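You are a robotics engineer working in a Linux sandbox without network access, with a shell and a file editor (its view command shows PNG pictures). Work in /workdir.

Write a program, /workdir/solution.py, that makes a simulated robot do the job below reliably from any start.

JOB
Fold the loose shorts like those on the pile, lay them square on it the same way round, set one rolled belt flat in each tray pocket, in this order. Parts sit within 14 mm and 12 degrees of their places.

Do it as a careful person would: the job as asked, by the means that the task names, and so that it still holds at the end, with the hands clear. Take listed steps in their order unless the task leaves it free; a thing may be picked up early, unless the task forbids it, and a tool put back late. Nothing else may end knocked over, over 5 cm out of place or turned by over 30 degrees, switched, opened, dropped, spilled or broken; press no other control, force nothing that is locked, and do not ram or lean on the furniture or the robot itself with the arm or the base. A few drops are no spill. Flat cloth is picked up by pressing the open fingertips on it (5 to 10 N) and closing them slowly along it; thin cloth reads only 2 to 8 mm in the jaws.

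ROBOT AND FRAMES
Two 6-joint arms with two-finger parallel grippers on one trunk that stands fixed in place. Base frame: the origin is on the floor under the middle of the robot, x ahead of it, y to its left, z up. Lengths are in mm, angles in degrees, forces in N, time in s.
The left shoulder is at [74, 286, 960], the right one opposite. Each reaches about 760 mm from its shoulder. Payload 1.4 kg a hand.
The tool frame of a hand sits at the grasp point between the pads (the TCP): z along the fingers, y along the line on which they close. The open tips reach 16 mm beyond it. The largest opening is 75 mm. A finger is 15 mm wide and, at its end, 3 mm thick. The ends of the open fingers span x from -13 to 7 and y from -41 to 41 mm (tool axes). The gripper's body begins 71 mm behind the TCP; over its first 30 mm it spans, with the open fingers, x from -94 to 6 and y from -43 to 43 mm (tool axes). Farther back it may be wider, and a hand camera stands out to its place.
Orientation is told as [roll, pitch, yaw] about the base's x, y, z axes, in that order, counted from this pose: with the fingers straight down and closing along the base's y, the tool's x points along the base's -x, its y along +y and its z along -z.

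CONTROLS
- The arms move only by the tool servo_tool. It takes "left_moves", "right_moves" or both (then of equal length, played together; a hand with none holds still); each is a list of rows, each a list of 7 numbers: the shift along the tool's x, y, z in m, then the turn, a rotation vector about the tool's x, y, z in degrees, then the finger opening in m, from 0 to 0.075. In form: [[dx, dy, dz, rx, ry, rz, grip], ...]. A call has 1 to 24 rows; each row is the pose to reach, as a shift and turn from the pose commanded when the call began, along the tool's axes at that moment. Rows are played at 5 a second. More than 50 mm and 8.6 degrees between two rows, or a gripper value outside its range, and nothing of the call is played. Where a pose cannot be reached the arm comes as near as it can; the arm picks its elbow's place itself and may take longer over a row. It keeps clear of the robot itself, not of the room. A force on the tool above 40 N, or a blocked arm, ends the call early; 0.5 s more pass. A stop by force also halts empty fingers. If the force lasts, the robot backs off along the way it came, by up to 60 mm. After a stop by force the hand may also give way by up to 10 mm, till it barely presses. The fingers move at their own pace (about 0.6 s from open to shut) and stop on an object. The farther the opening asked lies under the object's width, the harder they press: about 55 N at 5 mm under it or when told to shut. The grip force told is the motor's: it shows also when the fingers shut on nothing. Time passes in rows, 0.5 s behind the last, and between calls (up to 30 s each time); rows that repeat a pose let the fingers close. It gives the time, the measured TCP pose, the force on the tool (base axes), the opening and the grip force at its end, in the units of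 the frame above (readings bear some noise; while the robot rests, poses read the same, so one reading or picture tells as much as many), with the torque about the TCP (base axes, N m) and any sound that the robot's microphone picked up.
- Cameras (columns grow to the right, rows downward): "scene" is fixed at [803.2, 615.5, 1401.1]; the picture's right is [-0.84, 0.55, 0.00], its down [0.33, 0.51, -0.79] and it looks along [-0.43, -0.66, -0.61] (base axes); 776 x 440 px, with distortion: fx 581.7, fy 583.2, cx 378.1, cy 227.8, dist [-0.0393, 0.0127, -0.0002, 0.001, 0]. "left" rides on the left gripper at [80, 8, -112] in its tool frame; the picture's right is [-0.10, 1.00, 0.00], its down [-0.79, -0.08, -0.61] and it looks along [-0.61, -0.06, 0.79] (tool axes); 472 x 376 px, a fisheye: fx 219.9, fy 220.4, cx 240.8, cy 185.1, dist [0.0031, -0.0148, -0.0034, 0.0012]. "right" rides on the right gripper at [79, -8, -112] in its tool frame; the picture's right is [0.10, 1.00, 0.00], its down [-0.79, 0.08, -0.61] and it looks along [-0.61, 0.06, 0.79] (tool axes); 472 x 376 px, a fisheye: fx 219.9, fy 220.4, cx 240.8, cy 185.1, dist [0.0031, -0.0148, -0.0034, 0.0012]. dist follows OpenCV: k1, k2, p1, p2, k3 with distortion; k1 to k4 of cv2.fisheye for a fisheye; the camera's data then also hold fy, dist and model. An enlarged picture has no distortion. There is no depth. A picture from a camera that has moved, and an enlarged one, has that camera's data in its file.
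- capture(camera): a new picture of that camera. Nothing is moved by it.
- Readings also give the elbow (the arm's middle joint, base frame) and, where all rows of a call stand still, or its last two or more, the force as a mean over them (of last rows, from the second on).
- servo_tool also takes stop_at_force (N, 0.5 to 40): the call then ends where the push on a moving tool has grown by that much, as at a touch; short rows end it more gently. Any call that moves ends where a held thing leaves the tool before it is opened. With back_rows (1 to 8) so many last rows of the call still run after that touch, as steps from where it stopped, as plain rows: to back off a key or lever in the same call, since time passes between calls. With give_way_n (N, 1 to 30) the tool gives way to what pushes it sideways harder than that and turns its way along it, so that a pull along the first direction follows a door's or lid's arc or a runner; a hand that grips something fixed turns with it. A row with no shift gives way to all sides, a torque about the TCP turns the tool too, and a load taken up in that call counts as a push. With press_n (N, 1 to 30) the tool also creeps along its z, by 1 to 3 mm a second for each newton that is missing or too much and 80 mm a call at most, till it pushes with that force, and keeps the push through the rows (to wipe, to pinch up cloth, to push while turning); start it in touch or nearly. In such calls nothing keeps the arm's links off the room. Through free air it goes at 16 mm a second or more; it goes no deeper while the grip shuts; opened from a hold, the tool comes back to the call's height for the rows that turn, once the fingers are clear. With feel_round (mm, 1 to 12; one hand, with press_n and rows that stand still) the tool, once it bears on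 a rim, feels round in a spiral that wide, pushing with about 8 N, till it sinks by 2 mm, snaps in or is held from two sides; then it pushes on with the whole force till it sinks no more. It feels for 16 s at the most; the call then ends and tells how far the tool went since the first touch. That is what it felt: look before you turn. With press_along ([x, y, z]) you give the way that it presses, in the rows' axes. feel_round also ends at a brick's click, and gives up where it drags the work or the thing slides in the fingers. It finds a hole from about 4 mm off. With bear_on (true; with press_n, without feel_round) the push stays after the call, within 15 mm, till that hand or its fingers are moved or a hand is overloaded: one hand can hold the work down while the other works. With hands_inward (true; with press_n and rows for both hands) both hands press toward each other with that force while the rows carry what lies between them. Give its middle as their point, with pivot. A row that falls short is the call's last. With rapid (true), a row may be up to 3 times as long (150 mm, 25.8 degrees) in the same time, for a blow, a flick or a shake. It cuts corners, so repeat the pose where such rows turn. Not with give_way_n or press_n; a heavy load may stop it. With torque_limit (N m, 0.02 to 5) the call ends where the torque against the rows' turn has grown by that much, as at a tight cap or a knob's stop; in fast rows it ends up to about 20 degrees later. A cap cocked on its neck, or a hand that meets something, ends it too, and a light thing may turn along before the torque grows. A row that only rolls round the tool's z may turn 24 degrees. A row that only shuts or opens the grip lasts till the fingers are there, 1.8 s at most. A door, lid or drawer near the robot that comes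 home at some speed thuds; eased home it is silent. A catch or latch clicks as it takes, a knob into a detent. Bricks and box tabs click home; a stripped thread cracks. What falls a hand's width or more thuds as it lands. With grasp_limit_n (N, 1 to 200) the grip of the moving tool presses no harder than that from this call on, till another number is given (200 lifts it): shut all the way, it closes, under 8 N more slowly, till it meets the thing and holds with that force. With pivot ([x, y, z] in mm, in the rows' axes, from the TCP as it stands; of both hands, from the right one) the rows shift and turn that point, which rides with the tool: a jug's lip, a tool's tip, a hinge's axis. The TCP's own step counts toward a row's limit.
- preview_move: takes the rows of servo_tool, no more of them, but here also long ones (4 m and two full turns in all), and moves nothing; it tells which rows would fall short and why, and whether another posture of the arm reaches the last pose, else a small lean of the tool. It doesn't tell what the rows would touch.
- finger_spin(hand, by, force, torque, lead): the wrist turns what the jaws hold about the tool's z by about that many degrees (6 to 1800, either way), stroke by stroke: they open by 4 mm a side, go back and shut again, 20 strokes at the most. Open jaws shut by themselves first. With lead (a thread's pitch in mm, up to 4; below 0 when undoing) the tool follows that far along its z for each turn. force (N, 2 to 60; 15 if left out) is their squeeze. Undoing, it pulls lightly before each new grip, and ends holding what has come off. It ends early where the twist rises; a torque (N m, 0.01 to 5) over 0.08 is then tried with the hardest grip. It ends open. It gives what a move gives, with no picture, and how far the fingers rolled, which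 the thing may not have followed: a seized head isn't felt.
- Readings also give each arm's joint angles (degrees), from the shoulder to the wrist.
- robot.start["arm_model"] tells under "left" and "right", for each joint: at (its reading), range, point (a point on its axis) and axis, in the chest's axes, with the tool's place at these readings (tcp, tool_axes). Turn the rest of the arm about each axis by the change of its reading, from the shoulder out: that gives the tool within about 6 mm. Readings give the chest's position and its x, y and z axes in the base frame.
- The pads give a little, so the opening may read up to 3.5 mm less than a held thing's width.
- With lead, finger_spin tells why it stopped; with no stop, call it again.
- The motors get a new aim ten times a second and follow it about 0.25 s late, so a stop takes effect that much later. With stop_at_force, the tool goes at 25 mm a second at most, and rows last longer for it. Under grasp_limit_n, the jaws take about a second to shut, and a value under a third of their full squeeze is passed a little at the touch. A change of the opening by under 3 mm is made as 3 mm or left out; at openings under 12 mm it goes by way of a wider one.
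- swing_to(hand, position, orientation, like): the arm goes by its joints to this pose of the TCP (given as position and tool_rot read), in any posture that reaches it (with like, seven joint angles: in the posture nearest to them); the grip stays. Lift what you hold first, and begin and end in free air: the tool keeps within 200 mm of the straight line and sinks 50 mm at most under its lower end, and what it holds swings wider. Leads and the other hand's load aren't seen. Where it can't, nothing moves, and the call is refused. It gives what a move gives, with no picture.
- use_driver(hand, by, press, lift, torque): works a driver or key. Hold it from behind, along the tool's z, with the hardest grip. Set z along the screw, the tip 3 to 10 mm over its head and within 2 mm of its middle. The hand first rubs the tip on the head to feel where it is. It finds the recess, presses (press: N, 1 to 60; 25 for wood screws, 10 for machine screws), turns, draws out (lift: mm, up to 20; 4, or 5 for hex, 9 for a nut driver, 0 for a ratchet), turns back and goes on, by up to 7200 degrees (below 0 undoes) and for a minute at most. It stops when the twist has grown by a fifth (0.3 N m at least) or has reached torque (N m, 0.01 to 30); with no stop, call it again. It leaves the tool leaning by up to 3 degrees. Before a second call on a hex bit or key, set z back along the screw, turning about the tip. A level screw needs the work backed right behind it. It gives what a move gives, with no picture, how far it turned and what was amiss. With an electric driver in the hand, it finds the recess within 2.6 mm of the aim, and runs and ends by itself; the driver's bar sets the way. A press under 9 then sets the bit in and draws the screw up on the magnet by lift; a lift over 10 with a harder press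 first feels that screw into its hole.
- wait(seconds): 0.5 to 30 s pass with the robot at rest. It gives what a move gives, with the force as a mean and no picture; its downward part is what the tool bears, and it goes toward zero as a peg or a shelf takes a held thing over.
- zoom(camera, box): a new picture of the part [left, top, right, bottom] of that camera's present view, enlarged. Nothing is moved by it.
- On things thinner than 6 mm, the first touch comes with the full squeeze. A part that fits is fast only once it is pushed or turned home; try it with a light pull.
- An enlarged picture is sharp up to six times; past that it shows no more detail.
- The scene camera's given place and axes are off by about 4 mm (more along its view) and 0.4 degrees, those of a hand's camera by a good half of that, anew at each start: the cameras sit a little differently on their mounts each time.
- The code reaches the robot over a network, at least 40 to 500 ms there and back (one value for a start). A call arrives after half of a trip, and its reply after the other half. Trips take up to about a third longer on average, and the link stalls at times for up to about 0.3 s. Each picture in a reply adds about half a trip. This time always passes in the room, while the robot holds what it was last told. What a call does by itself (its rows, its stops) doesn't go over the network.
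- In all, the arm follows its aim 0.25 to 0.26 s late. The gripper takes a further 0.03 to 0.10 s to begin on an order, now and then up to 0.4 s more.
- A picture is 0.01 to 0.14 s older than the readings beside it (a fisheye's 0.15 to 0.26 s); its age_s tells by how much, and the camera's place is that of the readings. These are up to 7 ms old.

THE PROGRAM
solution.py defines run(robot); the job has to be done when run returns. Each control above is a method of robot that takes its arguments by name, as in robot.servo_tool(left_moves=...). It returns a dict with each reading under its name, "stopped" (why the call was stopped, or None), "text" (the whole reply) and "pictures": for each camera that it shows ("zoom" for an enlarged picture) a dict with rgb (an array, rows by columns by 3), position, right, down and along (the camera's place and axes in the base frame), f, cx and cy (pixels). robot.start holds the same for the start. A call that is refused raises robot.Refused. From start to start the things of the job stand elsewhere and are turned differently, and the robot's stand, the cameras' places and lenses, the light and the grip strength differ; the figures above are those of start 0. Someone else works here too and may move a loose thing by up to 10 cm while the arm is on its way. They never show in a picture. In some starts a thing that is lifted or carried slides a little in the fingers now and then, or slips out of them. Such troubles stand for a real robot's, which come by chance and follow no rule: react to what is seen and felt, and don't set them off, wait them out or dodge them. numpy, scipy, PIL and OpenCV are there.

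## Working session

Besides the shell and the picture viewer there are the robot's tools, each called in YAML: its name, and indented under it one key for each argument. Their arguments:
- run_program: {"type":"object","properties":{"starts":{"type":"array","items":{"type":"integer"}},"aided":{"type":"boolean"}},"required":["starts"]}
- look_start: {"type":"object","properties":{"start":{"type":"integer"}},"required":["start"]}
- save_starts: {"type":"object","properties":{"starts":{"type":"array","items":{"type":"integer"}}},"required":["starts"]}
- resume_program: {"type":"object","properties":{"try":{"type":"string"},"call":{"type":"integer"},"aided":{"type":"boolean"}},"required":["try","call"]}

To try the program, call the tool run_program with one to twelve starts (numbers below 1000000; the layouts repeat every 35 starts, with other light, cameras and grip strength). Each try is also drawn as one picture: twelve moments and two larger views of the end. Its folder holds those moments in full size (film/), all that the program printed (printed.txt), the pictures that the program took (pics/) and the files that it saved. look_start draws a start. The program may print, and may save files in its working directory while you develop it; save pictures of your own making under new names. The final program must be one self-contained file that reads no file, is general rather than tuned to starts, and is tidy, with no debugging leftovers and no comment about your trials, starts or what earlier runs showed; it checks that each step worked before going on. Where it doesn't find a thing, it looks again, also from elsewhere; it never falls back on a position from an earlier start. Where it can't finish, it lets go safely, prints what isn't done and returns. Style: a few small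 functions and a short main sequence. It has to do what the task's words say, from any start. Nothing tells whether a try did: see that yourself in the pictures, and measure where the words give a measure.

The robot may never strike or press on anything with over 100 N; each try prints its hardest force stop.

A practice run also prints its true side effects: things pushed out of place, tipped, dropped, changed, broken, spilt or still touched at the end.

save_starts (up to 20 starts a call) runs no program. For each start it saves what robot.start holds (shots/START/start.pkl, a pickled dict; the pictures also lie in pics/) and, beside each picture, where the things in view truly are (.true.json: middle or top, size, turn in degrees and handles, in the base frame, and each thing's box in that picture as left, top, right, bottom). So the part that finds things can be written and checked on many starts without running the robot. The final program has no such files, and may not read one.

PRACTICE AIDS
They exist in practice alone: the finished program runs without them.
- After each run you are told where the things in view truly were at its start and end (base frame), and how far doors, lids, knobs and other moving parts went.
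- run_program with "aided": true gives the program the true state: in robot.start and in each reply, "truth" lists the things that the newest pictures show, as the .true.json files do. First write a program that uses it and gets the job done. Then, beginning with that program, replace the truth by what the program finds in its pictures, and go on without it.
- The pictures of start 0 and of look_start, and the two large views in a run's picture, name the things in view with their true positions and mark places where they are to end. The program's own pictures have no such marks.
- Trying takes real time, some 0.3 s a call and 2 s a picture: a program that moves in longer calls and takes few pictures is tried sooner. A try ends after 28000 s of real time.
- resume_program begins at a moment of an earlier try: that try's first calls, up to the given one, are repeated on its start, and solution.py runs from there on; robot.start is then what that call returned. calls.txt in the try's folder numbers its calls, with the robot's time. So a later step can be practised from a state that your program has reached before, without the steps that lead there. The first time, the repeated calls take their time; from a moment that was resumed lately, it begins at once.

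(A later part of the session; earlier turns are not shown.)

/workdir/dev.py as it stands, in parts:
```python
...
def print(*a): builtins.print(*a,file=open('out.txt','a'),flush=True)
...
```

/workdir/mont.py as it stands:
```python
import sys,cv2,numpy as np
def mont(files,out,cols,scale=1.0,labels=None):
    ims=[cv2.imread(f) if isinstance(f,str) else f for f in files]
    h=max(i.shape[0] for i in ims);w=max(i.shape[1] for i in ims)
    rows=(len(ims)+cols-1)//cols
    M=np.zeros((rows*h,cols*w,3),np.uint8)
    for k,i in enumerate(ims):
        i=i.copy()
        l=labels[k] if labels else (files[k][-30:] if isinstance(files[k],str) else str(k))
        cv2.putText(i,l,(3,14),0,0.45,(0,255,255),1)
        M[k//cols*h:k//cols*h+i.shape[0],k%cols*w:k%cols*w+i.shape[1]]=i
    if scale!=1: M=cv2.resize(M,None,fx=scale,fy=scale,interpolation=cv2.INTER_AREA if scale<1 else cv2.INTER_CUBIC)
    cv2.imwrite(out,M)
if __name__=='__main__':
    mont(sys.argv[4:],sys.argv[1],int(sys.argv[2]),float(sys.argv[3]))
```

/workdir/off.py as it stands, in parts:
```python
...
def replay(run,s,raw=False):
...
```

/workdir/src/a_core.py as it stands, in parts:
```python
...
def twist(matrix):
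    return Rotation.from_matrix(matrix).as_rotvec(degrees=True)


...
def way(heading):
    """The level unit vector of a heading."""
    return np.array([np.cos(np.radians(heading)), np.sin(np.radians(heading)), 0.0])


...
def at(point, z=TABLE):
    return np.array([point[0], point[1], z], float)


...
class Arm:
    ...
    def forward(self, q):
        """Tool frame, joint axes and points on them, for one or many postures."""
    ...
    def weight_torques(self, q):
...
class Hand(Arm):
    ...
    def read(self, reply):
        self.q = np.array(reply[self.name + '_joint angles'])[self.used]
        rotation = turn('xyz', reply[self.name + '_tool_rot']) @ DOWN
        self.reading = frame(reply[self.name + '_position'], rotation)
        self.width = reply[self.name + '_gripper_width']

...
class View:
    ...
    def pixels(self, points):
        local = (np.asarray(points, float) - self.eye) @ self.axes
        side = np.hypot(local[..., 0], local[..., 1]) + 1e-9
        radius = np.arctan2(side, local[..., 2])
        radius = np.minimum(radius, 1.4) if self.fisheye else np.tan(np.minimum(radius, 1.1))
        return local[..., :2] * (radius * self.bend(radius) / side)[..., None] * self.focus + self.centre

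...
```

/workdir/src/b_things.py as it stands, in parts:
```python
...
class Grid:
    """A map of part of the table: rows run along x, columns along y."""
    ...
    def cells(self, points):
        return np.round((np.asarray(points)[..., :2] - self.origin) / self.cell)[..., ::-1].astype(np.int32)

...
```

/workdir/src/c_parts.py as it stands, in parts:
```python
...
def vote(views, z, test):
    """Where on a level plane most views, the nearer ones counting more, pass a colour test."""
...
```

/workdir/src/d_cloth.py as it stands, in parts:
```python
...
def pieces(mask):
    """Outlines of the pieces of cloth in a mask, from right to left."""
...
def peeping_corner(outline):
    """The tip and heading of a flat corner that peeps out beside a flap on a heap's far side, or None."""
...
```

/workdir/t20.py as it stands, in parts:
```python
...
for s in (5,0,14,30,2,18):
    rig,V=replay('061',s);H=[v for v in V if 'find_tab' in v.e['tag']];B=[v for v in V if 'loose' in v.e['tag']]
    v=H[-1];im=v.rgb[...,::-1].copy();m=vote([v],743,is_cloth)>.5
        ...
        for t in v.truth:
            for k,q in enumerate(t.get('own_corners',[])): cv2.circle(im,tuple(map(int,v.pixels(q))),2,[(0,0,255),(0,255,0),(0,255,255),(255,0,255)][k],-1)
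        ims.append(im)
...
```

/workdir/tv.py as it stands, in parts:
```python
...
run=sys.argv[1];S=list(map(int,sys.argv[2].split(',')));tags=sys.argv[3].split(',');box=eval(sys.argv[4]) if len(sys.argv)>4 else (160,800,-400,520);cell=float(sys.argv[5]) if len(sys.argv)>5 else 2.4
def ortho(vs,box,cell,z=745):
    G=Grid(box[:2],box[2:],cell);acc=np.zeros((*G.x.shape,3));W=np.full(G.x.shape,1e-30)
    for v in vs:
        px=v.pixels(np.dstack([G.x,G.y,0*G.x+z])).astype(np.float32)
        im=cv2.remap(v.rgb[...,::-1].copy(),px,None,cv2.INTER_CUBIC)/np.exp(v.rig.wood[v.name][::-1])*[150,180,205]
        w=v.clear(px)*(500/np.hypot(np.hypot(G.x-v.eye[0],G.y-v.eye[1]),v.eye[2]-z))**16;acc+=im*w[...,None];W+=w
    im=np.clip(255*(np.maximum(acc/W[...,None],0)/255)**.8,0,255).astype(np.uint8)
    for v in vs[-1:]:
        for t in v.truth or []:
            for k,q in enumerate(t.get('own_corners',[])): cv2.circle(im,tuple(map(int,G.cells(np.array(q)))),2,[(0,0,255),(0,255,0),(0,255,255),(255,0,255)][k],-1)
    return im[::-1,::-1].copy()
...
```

View /workdir/v/a.png

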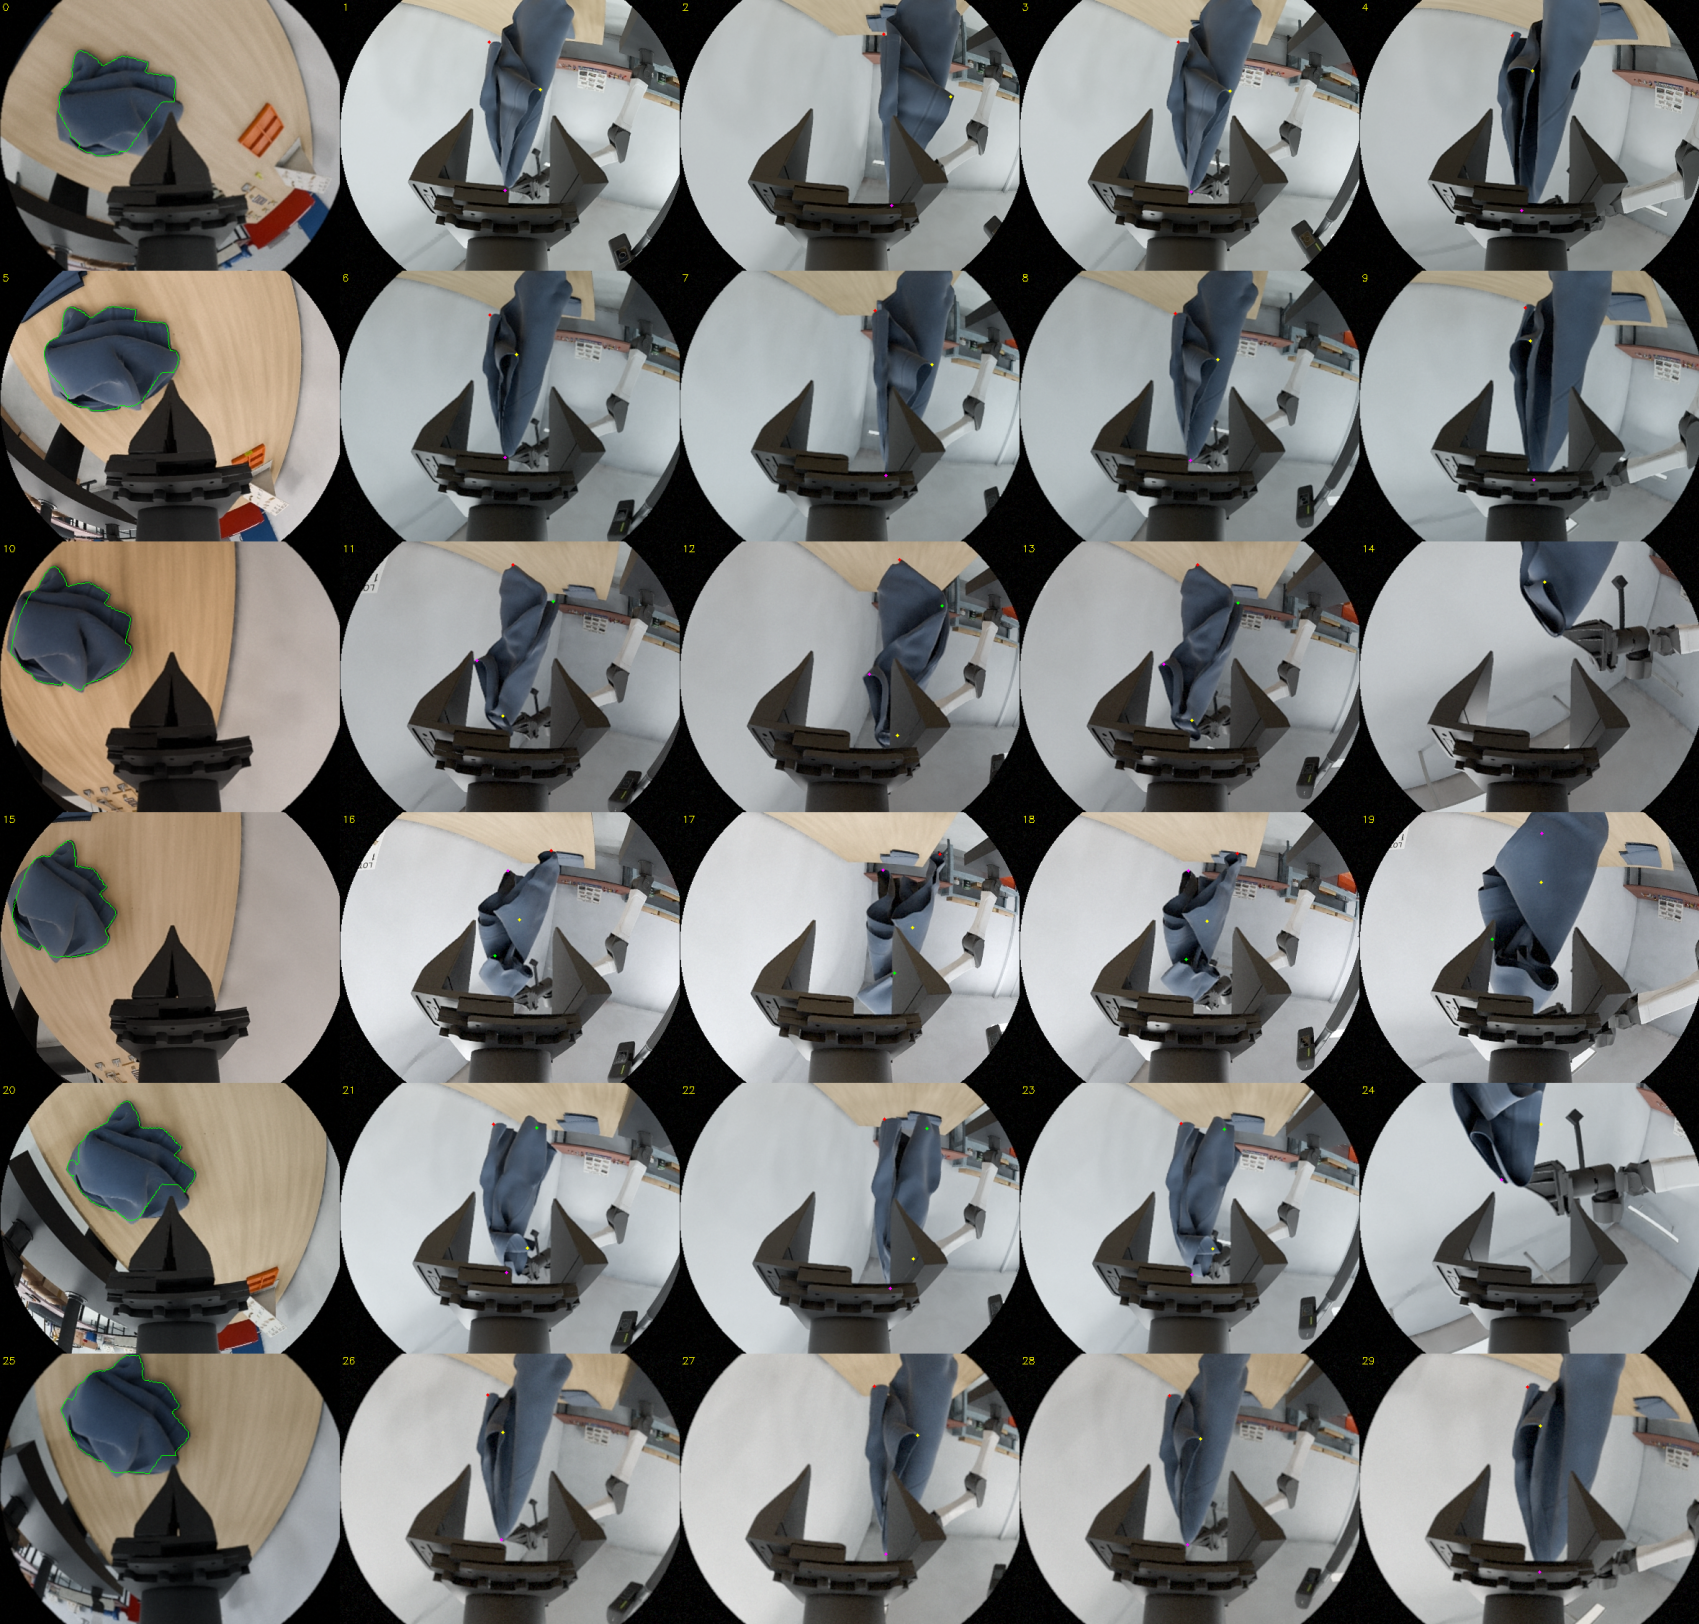

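```bash
cd /workdir; cat > t21.py <<'E'
from off import *
ims=[]
for run in ('061',):
  for s in (14,30,2):
    rig,V=replay(run,s);H=[v for v in V if 'find_tab' in v.e['tag']]
    v=H[-1];im=cv2.resize(v.rgb[...,::-1].copy(),None,fx=2,fy=2,interpolation=cv2.INTER_CUBIC)
    C=[t['own_corners'] for t in v.truth if 'own_corners' in t][0]
    for k,q in enumerate(C): cv2.circle(im,tuple(map(int,2*v.pixels(q))),3,[(0,0,255),(0,255,0),(0,255,255),(255,0,255)][k],-1)
    found=pieces(vote([v],743,is_cloth)>.5);O=found[0];r=peeping_corner(O);print(s,r,C)
    cv2.circle(im,tuple(map(int,2*v.pixels(r[0]))),6,(255,255,255),1)
    ims.append(im[:560,:640])
mont(ims,'v/a.png',3,1)
E
python3 t21.py
```

```text
14 (array([558., 532., 740.]), np.float64(10.537677791974382)) [[444.0, 482.0, 741.0], [493.0, 378.0, 741.0], [598.0, 406.0, 747.0], [576.0, 529.0, 742.0]]
30 (array([530., 536., 740.]), np.float64(-8.73979529168804)) [[429.0, 537.0, 741.0], [444.0, 423.0, 741.0], [552.0, 416.0, 747.0], [570.0, 541.0, 742.0]]
2 (array([434., 280., 740.]), np.float64(-15.217592968192719)) [[285.0, 292.0, 741.0], [285.0, 177.0, 741.0], [392.0, 156.0, 747.0], [425.0, 278.0, 742.0]]
```

View /workdir/v/a.png

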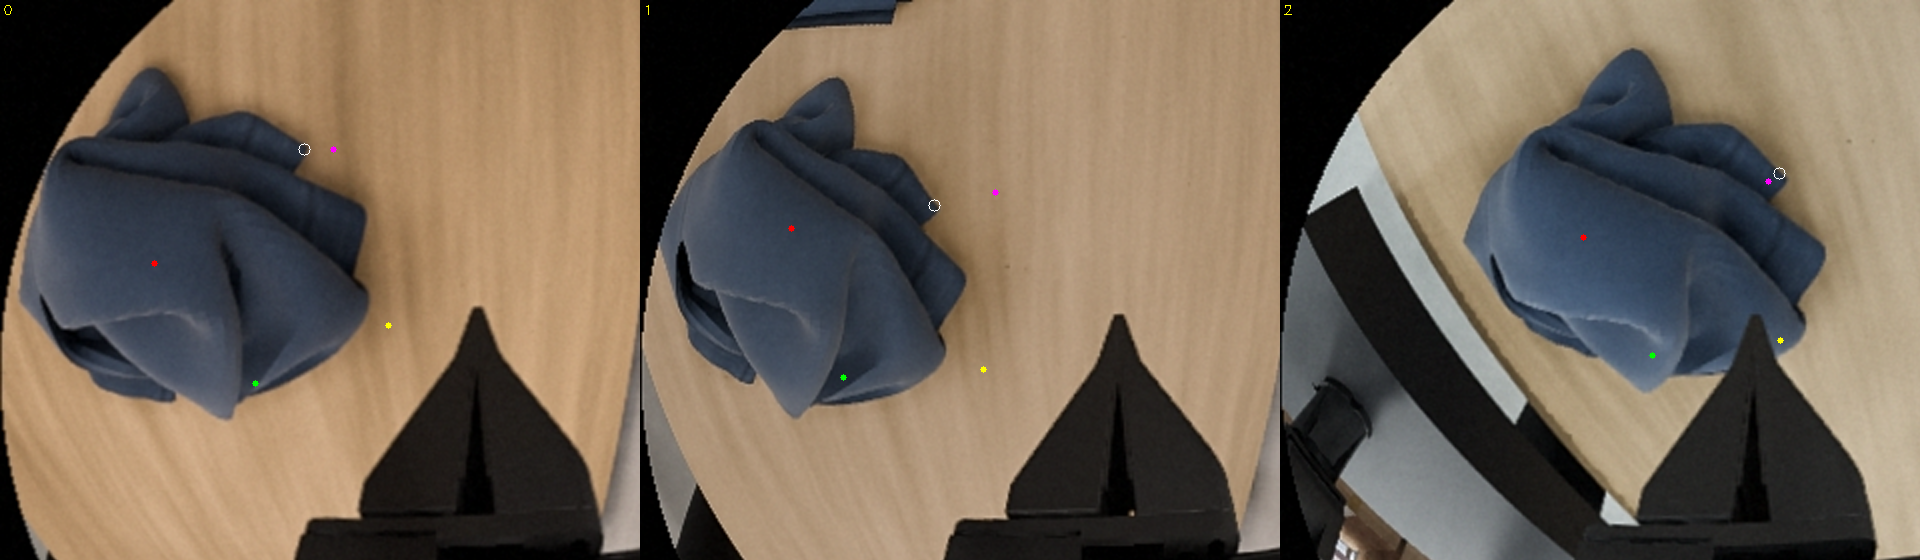

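```bash
cd /workdir; cat > t21.py <<'E'
from off import *
ims=[]
for s in (14,30):
  for run in ('060','061'):
    rig,V=replay(run,s);H=[v for v in V if 'find_tab' in v.e['tag'] and v.hand]
    for v in H[-1:]:
      im=v.rgb[...,::-1].copy()
      C=[t['own_corners'] for t in v.truth if 'own_corners' in t][0]
      for k,q in enumerate(C): cv2.circle(im,tuple(map(int,v.pixels(q))),3,[(0,0,255),(0,255,0),(0,255,255),(255,0,255)][k],-1)
      print(run,s,v.e['tag'],v.e['t'],v.q,v.eye,v.told[:3,3],twist(v.told[:3,:3]),v.e['pic']['age_s'],rig.left.weight_torques(v.q))
      P=rig.left.forward(v.q)[0];print('   fk cam',P[:3,3]+P[:3,:3]@[80,8,-112])
      ims.append(im)
mont(ims,'v/a.png',4,1)
E
python3 t21.py; ls runs/061_start30/pics | tail -30
```

```text
061 14 overlook<find_tab 256.1 [-12.5  64.2  25.7  73.   90.3 -97.6] [ 573.86  534.49 1027.1 ] [ 582.9  540.5 1020.1] [145.04  -7.89  20.68] 0.206 [ 0.   11.89  4.99  0.64 -0.4   0.12]
   fk cam [ 583.6   540.88 1020.48]
061 30 overlook<find_tab 261.3 [-17.3  63.2  26.5  73.4  89.3 -95.6] [ 550.71  572.34 1033.5 ] [ 556.9  581.7 1022.9] [144.32   0.05  23.86] 0.229 [ 0.   11.81  4.97  0.62 -0.4   0.12]
   fk cam [ 555.68  582.09 1021.87]
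156_right.json
156_right.png
173_right.json
173_right.png
177_right.json
177_right.png
197_right.json
197_right.png
212_right.json
212_right.png
215_right.json
215_right.png
231_right.json
231_right.png
240_left.json
240_left.png
257_right.json
257_right.png
260_right.json
260_right.png
263_right.json
263_right.png
267_right.json
267_right.png
279_left.json
279_left.png
281_right.json
281_right.png
293_scene.json
293_scene.png
```

View /workdir/v/a.png

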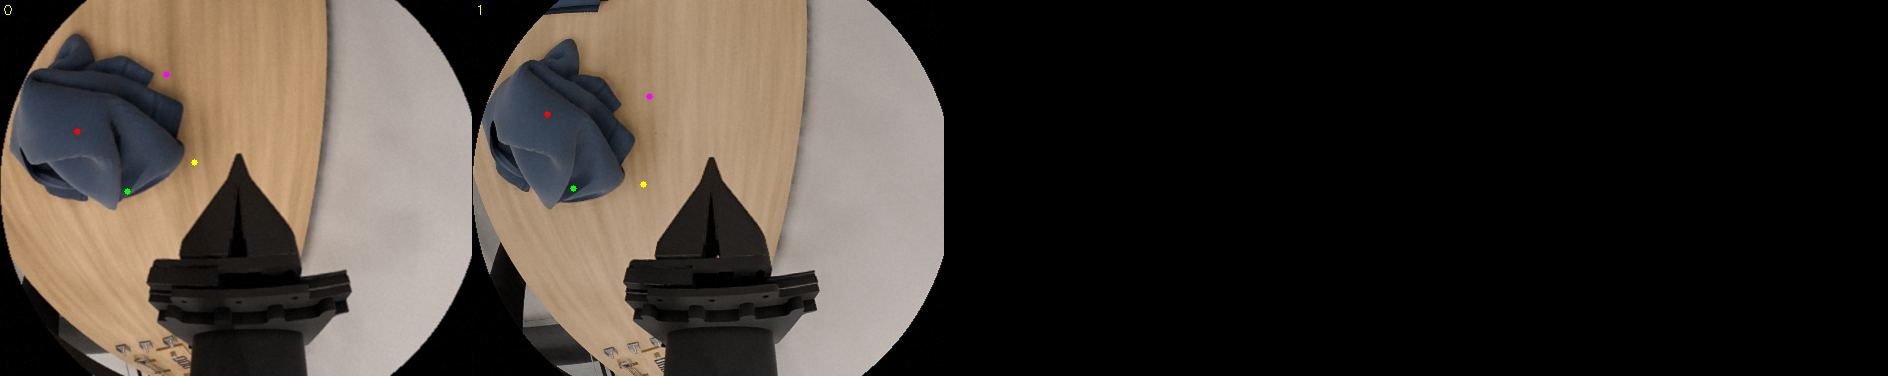

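```bash
cd /workdir; cat > t21.py <<'E'
from off import *
ims=[]
for s in (14,30):
  for run in ('060','061'):
    rig,V=replay(run,s);H=[v for v in V if v.name=='left' and 'tour' not in v.e['tag']]
    for v in H:
      im=v.rgb[...,::-1].copy()
      C=[t['own_corners'] for t in v.truth if 'own_corners' in t]
      if not C: continue
      for k,q in enumerate(C[0]): cv2.circle(im,tuple(map(int,v.pixels(q))),3,[(0,0,255),(0,255,0),(0,255,255),(255,0,255)][k],-1)
      print(len(ims),run,s,v.e['tag'],v.e['t'],v.q,v.eye,v.told[:3,3],twist(v.told[:3,:3]),v.e['pic']['age_s'])
      ims.append(im)
mont(ims,'v/a.png',5,.8)
E
python3 t21.py
```

```text
0 060 14 peek<find_cloth 111.2 [18.6 18.2 64.6 84.  87.9 -0.9] [ 291.45  221.25 1146.68] [ 296.4  227.5 1147.8] [112.14  71.18  33.39] 0.204
1 060 14 peek<find_cloth 115.0 [-23.4  20.1  62.2  83.9  88.2   0.2] [ 288.4   408.09 1144.63] [ 292.6  406.5 1145.8] [ 82.21 112.96  54.28] 0.194
2 060 14 peek<find_cloth 118.9 [-49.9  34.   52.4  66.4  88.5   0.5] [ 280.03  581.63 1083.61] [ 285.7  576.2 1083.4] [ 52.63 124.33  79.82] 0.217
3 060 14 overlook<sight_heap 283.3 [-13.3  63.   27.1  72.2  90.8 -97.5] [ 569.63  541.5  1033.32] [ 578.   547.6 1026.1] [145.76  -6.99  21.75] 0.208
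4 060 14 overlook<sight_heap 289.8 [  -8.3   74.1   25.    73.8  144.9 -114.9] [ 611.51  477.9  1048.83] [ 624.4  489.6 1043.8] [-160.73   16.93   23.35] 0.215
5 061 14 peek<find_cloth 109.0 [18.5 18.  64.9 83.9 87.6 -1.1] [ 291.09  222.01 1146.3 ] [ 296.1  228.4 1147.7] [112.09  71.02  33.07] 0.213
6 061 14 peek<find_cloth 112.8 [-23.3  20.2  62.2  83.7  88.2   0.3] [ 289.47  407.63 1143.92] [ 293.8  405.9 1145.4] [ 82.04 112.9   54.47] 0.192
7 061 14 peek<find_cloth 116.5 [-49.8  33.9  52.6  66.7  88.6   0.6] [ 279.22  580.33 1084.  ] [ 285.2  574.5 1084. ] [ 52.84 124.66  79.53] 0.192
8 061 14 overlook<find_tab 256.1 [-12.5  64.2  25.7  73.   90.3 -97.6] [ 573.86  534.49 1027.1 ] [ 582.9  540.5 1020.1] [145.04  -7.89  20.68] 0.206
9 061 14 sight_shorts<carry_hem 322.8 [-12.8  11.9  85.9  80.9  86.6 -12.4] [ 251.84  375.49 1109.68] [ 256.9  375.9 1111.7] [106.4   98.76  33.  ] 0.219
10 061 14 sight_shorts<carry_waist 355.3 [-33.5  22.5  70.2  83.7  84.8 -33.8] [ 248.27  513.97 1112.45] [ 253.7  511.7 1111.9] [105.16  95.45  36.73] 0.219
11 060 30 peek<find_cloth 100.9 [17.3 17.4 65.4 83.5 86.6  0.5] [ 287.51  225.17 1145.54] [ 295.3  230.4 1147.8] [109.62  73.7   33.11] 0.249
12 060 30 peek<find_cloth 104.5 [-24.3  20.4  61.5  84.   86.8   2.1] [ 284.59  407.76 1144.12] [ 295.   405.9 1146.8] [ 78.62 114.6   54.02] 0.255
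13 060 30 peek<find_cloth 107.8 [-50.2  35.8  48.2  70.   87.5   2.9] [ 276.65  577.06 1087.45] [ 289.5  573.5 1089.6] [ 49.55 126.33  77.97] 0.226
14 060 30 overlook<sight_heap 266.6 [-18.2  58.3  34.9  65.4  90.1 -95.8] [ 545.98  580.66 1044.44] [ 552.8  590.  1032.7] [145.56  -0.61  28.99] 0.257
15 060 30 overlook<sight_heap 272.9 [ -13.1   71.6   28.2   71.4  139.6 -114.9] [ 595.94  521.3  1050.24] [ 604.4  541.7 1043. ] [-166.82   12.06   20.37] 0.259
16 061 30 peek<find_cloth 100.9 [17.4 17.7 64.9 83.8 86.5  0.4] [ 288.41  224.42 1146.07] [ 296.1  230.1 1148.5] [109.79  73.62  33.  ] 0.232
17 061 30 peek<find_cloth 104.5 [-24.4  20.6  60.9  84.1  86.7   2.1] [ 285.47  408.44 1144.85] [ 295.6  406.6 1147.7] [ 78.29 114.61  54.14] 0.235
18 061 30 peek<find_cloth 107.8 [-50.3  35.7  48.5  69.7  87.4   2.7] [ 276.52  577.87 1087.02] [ 289.1  574.1 1089.4] [ 49.63 126.14  78.03] 0.226
19 061 30 overlook<find_tab 261.3 [-17.3  63.2  26.5  73.4  89.3 -95.6] [ 550.71  572.34 1033.5 ] [ 556.9  581.7 1022.9] [144.32   0.05  23.86] 0.229
20 061 30 sight_shorts<carry_hem 332.0 [-12.1  12.5  84.4  82.6  85.4  -9.1] [ 251.04  366.74 1113.77] [ 259.1  365.7 1116.4] [103.91 101.68  31.89] 0.23
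```

View /workdir/v/a.png

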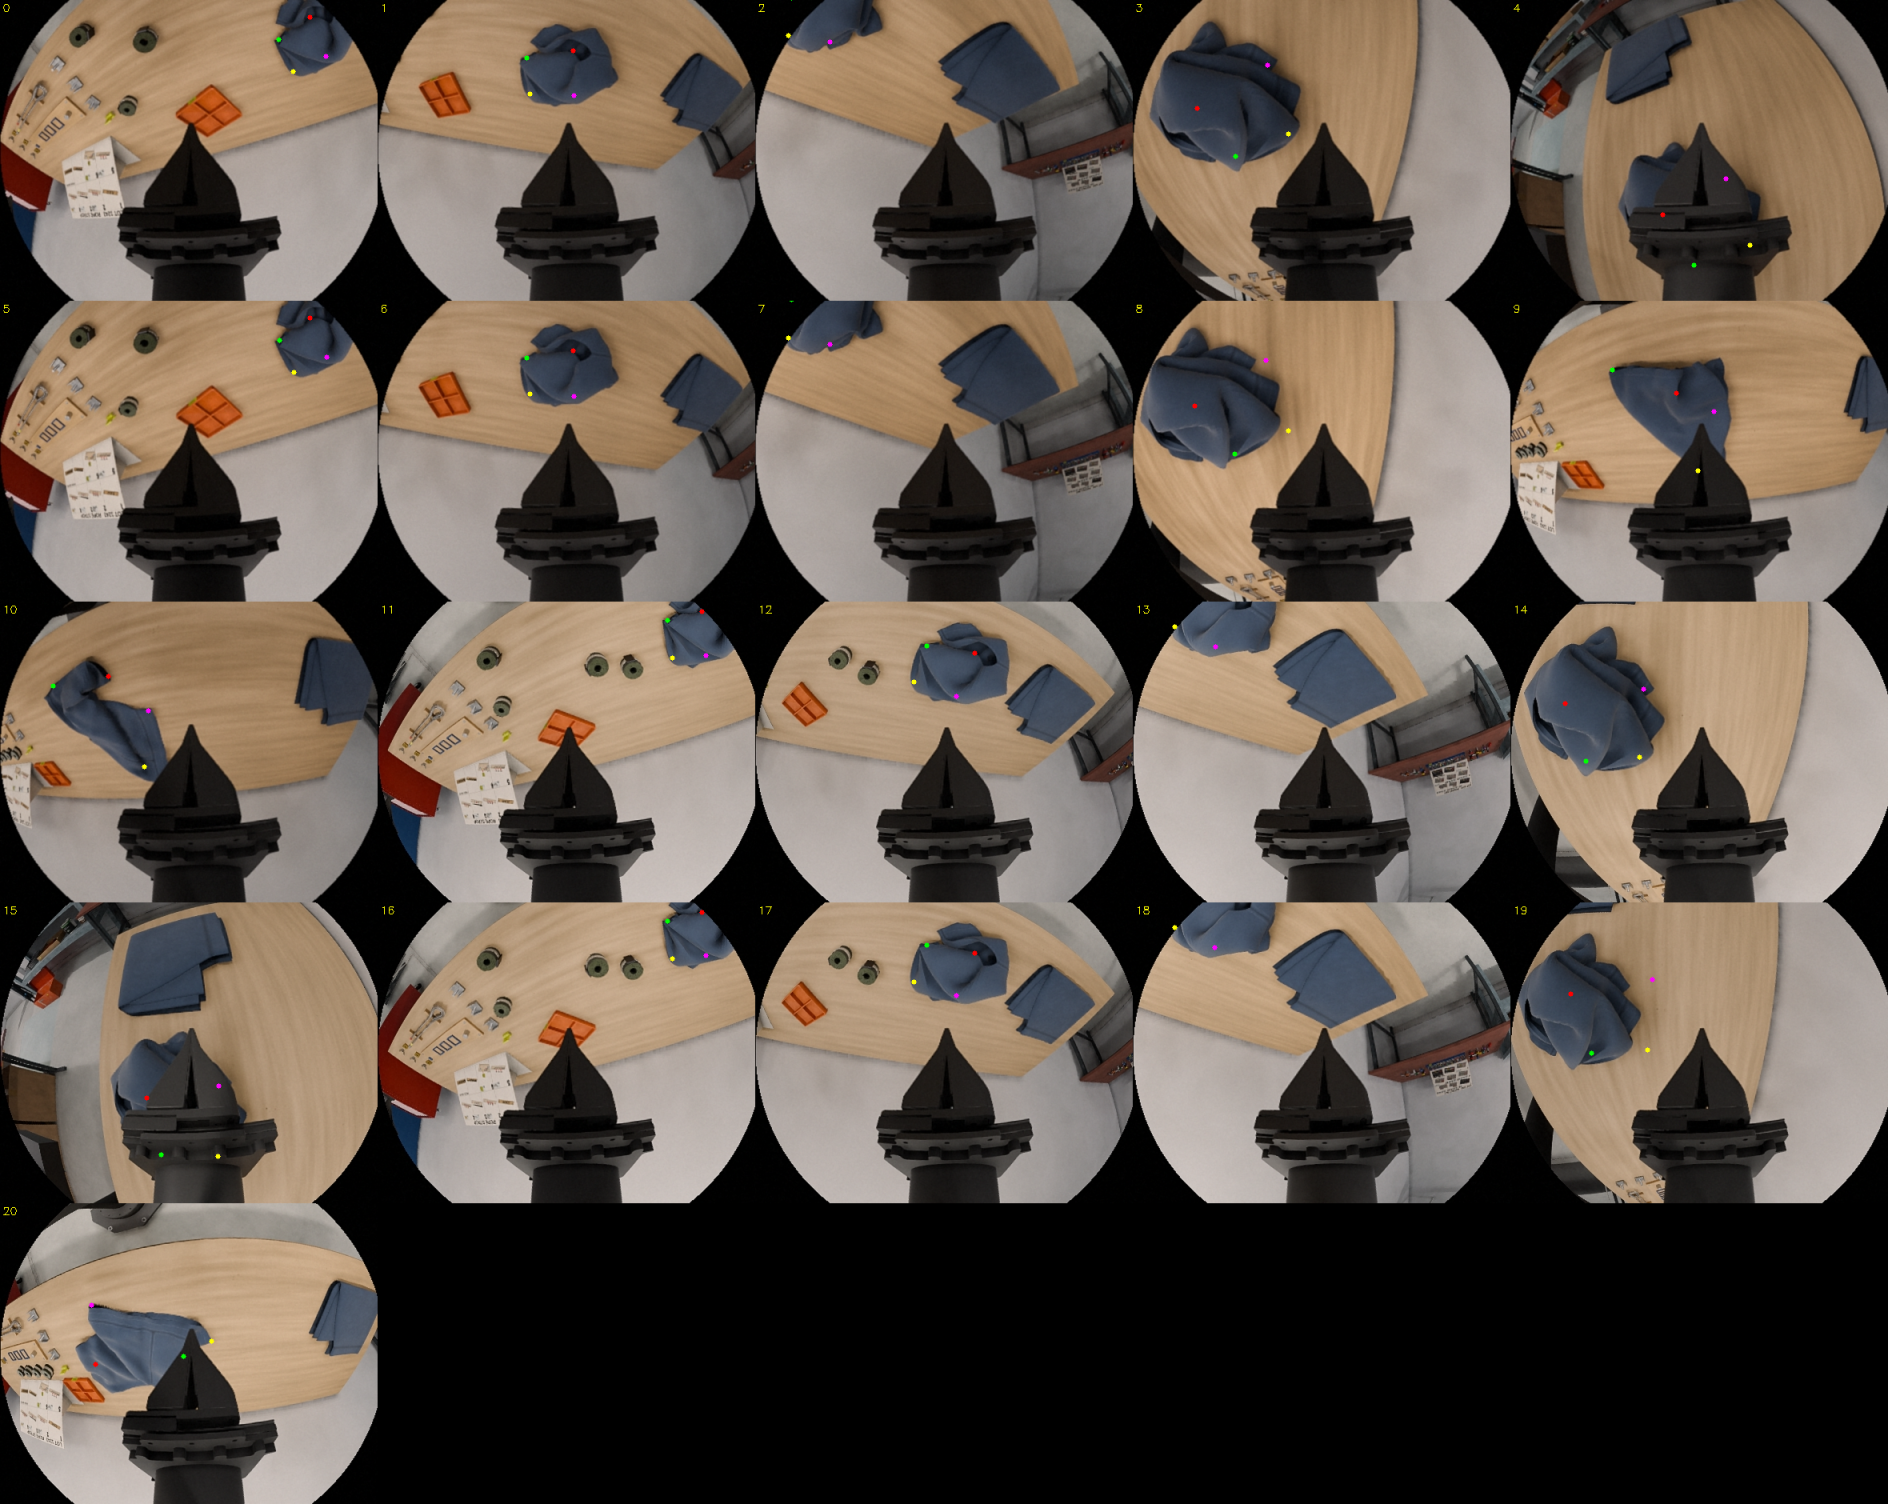

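```bash
cd /workdir; for s in 5 0 14 30 2 18; do grep -h "find_tab" runs/061_start$s/out.txt; done; cat > t21.py <<'E'
from off import *
for s in (5,0,14,30,2,18):
    rig,V=replay('061',s)
    out=[]
    for v in V:
        if v.hand:
            P=v.hand.forward(v.q)[0];M=np.linalg.inv(P)@v.told;out.append((v.name,v.e['tag'],M))
    for n in ('left',):
        Ms=np.array([M for a,b,M in out if a==n]);M0=Ms[0]
        print(s,[(b[:8],round(float(np.linalg.norm(twist(M0[:3,:3].T@M[:3,:3]))),1)) for a,b,M in out if a==n])
    v=[v for v in V if 'find_tab' in v.e['tag']][-1];print([t['own_corners'][3] for t in v.truth if 'own_corners' in t],v.q)
E
python3 t21.py; cat runs/061_start30/pics/240_left.json | head -50
```

```text
222 find_tab ( ) -> ([587.1  50.5 740. ] -16.6)
257 find_tab ( ) -> ([586.  313.7 740. ] 11.9)
256 find_tab ( ) -> ([548.  531.9 740. ] 10.5)
261 find_tab ( ) -> ([520.5 539.2 740. ] -8.7)
366 find_tab ( ) -> ([425.  284.3 740. ] -15.2)
247 find_tab ( ) -> ([456.4 452.9 740. ] -6.6)
5 [('tour<sur', 0.0), ('tour<sur', 0.1), ('tour<sur', 0.1), ('tour<sur', 0.1), ('tour<sur', 0.2), ('tour<sur', 0.2), ('tour<sur', 0.2), ('tour<sur', 0.1), ('tour<sur', 0.2), ('tour<sur', 0.2), ('tour<sur', 0.1), ('peek<fin', 0.1), ('peek<fin', 0.2), ('peek<fin', 0.2), ('overlook', 0.2), ('sight_sh', 0.2), ('sight_sh', 0.1), ('sight_sh', 0.2)]
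[[583.0, 44.0, 742.0]] [ 34.6  61.1  26.6  73.1  92.9 -97.4]
0 [('tour<sur', 0.0), ('tour<sur', 0.0), ('tour<sur', 0.1), ('tour<sur', 0.1), ('tour<sur', 0.1), ('tour<sur', 0.1), ('tour<sur', 0.2), ('tour<sur', 0.2), ('tour<sur', 0.2), ('tour<sur', 0.2), ('tour<sur', 0.2), ('peek<fin', 0.3), ('peek<fin', 0.1), ('peek<fin', 0.2), ('overlook', 0.2), ('sight_sh', 0.1), ('sight_sh', 0.2), ('sight_sh', 0.2), ('sight_sh', 0.2), ('overlook', 0.1), ('overlook', 0.1), ('peek<fin', 0.2)]
[[585.0, 304.0, 742.0]] [ 12.8  53.9  39.3  73.3  92.5 -95.8]
14 [('tour<sur', 0.0), ('tour<sur', 0.1), ('tour<sur', 0.1), ('tour<sur', 0.2), ('tour<sur', 0.0), ('tour<sur', 0.1), ('tour<sur', 0.1), ('tour<sur', 0.1), ('tour<sur', 0.1), ('tour<sur', 0.0), ('tour<sur', 0.1), ('peek<fin', 0.0), ('peek<fin', 0.2), ('peek<fin', 0.1), ('overlook', 0.2), ('sight_sh', 0.1), ('sight_sh', 0.1)]
[[576.0, 529.0, 742.0]] [-12.5  64.2  25.7  73.   90.3 -97.6]
30 [('tour<sur', 0.0), ('tour<sur', 0.0), ('tour<sur', 0.2), ('tour<sur', 0.2), ('tour<sur', 0.2), ('tour<sur', 0.1), ('tour<sur', 0.1), ('tour<sur', 0.2), ('tour<sur', 0.1), ('tour<sur', 0.1), ('tour<sur', 0.3), ('peek<fin', 0.2), ('peek<fin', 0.2), ('peek<fin', 0.2), ('overlook', 0.5), ('sight_sh', 0.2)]
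[[570.0, 541.0, 742.0]] [-17.3  63.2  26.5  73.4  89.3 -95.6]
2 [('tour<sur', 0.0), ('tour<sur', 0.1), ('tour<sur', 0.1), ('tour<sur', 0.1), ('tour<sur', 0.0), ('tour<sur', 0.1), ('tour<sur', 0.2), ('tour<sur', 0.1), ('tour<sur', 0.2), ('tour<sur', 0.1), ('tour<sur', 0.1), ('peek<fin', 0.1), ('peek<fin', 0.0), ('peek<fin', 0.1), ('overlook', 0.1), ('sight_sh', 0.1), ('sight_sh', 0.0), ('sight_sh', 0.1)]
[[425.0, 278.0, 742.0]] [ 12.7  14.6  99.8  61.6  90.6 -92.9]
18 [('tour<sur', 0.0), ('tour<sur', 0.2), ('tour<sur', 0.1), ('tour<sur', 0.1), ('tour<sur', 0.2), ('tour<sur', 0.1), ('tour<sur', 0.2), ('tour<sur', 0.2), ('tour<sur', 0.1), ('tour<sur', 0.2), ('tour<sur', 0.1), ('peek<fin', 0.1), ('peek<fin', 0.1), ('peek<fin', 0.1), ('overlook', 0.1), ('sight_sh', 0.1), ('sight_sh', 0.1), ('sight_sh', 0.1)]
[[458.0, 445.0, 742.0]] [ -9.8  32.2  75.7  73.8  89.1 -95. ]
{"position": [556.9, 581.7, 1022.9], "right": [0.9512, 0.0912, 0.2946], "down": [-0.09, -0.8318, 0.5478], "along": [0.295, -0.5476, -0.783], "f": 219.9, "cx": 240.8, "cy": 185.1, "fy": 220.4, "dist": [0.0031, -0.0148, -0.0034, 0.0012], "model": "fisheye", "age_s": 0.229}
```

```bash
cd /workdir; cat > t22.py <<'E'
from off import *
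src=open('tv.py').read();exec(src[src.index('def ortho'):src.index('ims=[]')])
ims=[]
for s,p,hd in ((5,(587.1,50.5),-16.6),(0,(586,313.7),11.9),(2,(425,284.3),-15.2),(18,(456.4,452.9),-6.6)):
    rig,V=replay('061',s);v=[v for v in V if 'find_tab' in v.e['tag']][-1]
    box=(p[0]-110,p[0]+60,p[1]-90,p[1]+70);im=ortho([v],box,.35,743)[::-1,::-1].copy();G=Grid(box[:2],box[2:],.35)
    for sg in (1,-1):
        c=at(p)+sg*19.5*way(hd+90);cv2.line(im,tuple(map(int,G.cells(c-5*way(hd)))),tuple(map(int,G.cells(c+5*way(hd)))),(0,255,255),6)
    ims.append(im[::-1,::-1].copy())
mont(ims,'v/a.png',4,1)
E
python3 t22.py; cat mont.py; grep -n "tab\|pinch" e3[0-9].py | head -20 | cut -c1-260
```

```text
import sys,cv2,numpy as np
def mont(files,out,cols,scale=1.0,labels=None):
    ims=[cv2.imread(f) if isinstance(f,str) else f for f in files]
    h=max(i.shape[0] for i in ims);w=max(i.shape[1] for i in ims)
    rows=(len(ims)+cols-1)//cols
    M=np.zeros((rows*h,cols*w,3),np.uint8)
    for k,i in enumerate(ims):
        i=i.copy()
        l=labels[k] if labels else (files[k][-30:] if isinstance(files[k],str) else str(k))
        cv2.putText(i,l,(3,14),0,0.45,(0,255,255),1)
        M[k//cols*h:k//cols*h+i.shape[0],k%cols*w:k%cols*w+i.shape[1]]=i
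    if scale!=1: M=cv2.resize(M,None,fx=scale,fy=scale,interpolation=cv2.INTER_AREA if scale<1 else cv2.INTER_CUBIC)
    cv2.imwrite(out,M)
if __name__=='__main__':
    mont(sys.argv[4:],sys.argv[1],int(sys.argv[2]),float(sys.argv[3]))
e31.py:6:    pinch2(b,dict(right=(G,R,36)))
e32.py:5:    pinch2(b,dict(right=(G,R,40)))
```

View /workdir/v/a.png

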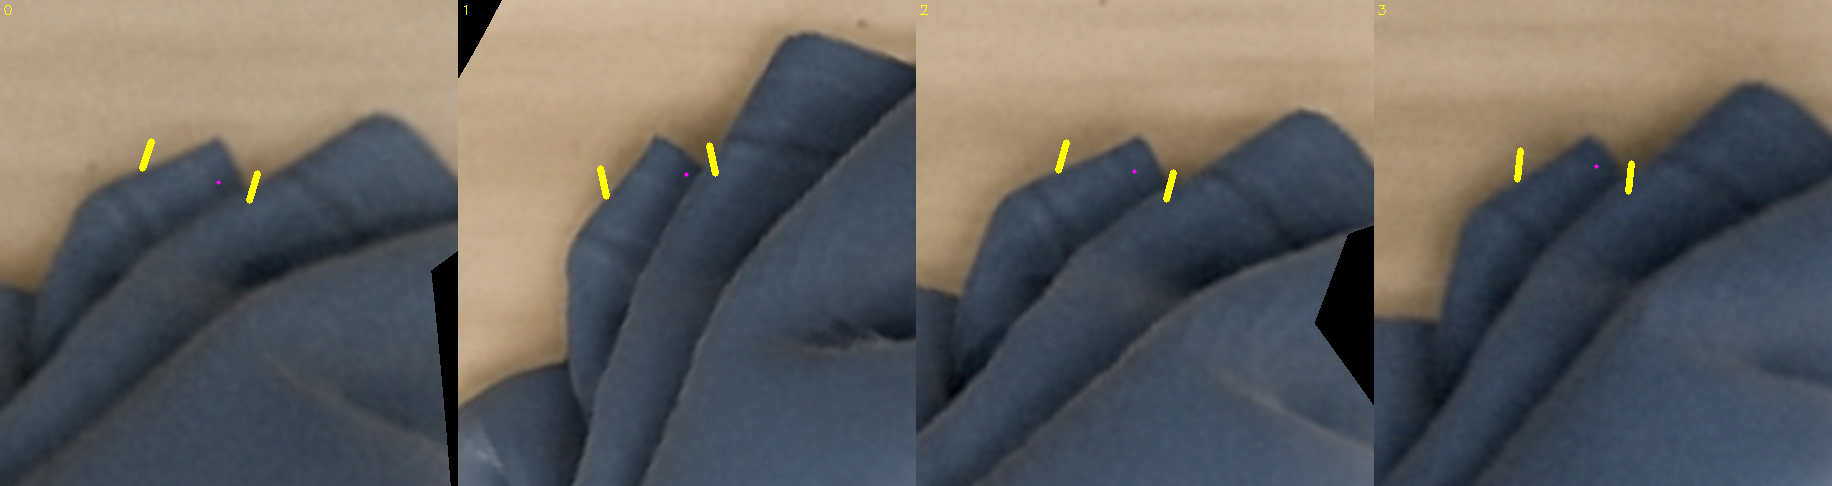

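```bash
cd /workdir; python3 tv.py 061 5,0,18 carry_hem,carry_waist,fold_across "(130,800,-400,520)" 1.6; grep -v "^B\|^==" runs/061_start0/out.txt | cut -c1-200
```

```text
257 find_tab ( ) -> ([586.  313.7 740. ] 11.9)
280 pinch ( left [586.  313.7 740. ] R 36) -> True
328 corner (.. 39) -> [724. 190. 740.]
328 corner (.. -39) -> [ 744. -186.  740.]
328 rim (.. [324.6 -19.8 740. ] 93.0) -> [309.2 270.3 740. ]
328 rim (.. [324.6 -19.8 740. ] -87.0) -> [ 340.7 -322.3  740. ]
354 pinch ( right [309.9 256.3 740. ] R 36) -> True
365 flip ( right [ 340.4 -316.3  740. ] R 170) -> True
371 corner (.. 93.0) -> [498.  48. 740.]
371 corner (.. -39) -> [ 744. -186.  740.]
390 pinch ( right [507.8  25.  740. ] R 40) -> True
400 flip ( right [ 736.  -181.9  740. ] R 110) -> True
400 rim (.. [504.3 -10.2 740. ] -87.0) -> [ 518.4 -274.   740. ]
409 rim (.. [614.2  -4.4 740. ] -87.0) -> [ 626.1 -227.9  740. ]
420 rim (.. [384.5 -16.6 740. ] -87.0) -> [ 400.4 -315.9  740. ]
437 rim (.. [694.1  -0.1 740. ] 93.0) -> [695.7 -30.1 740. ]
437 rim (.. [504.3 -10.2 740. ] 93.0) -> [506.3 -47.8 740. ]
437 rim (.. [697.5 -50.  740. ] 5.3) -> [754.4 -44.7 740. ]
437 rim (.. [518.5 -66.7 740. ] 95.3) -> [516.5 -45.8 740. ]
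437 rim (.. [518.5 -66.7 740. ] -84.7) -> [ 542.9 -328.5  740. ]
   !! 449.8 servo_tool stopped in row 9 (right hand): the held thing left the tool; the commanded pose is now the measured one []
451 scoop ( {left:([516.5 -45.8 740. ] R) right:([ 542.9 -328.5  740. ] R)} 52 13) -> True
```

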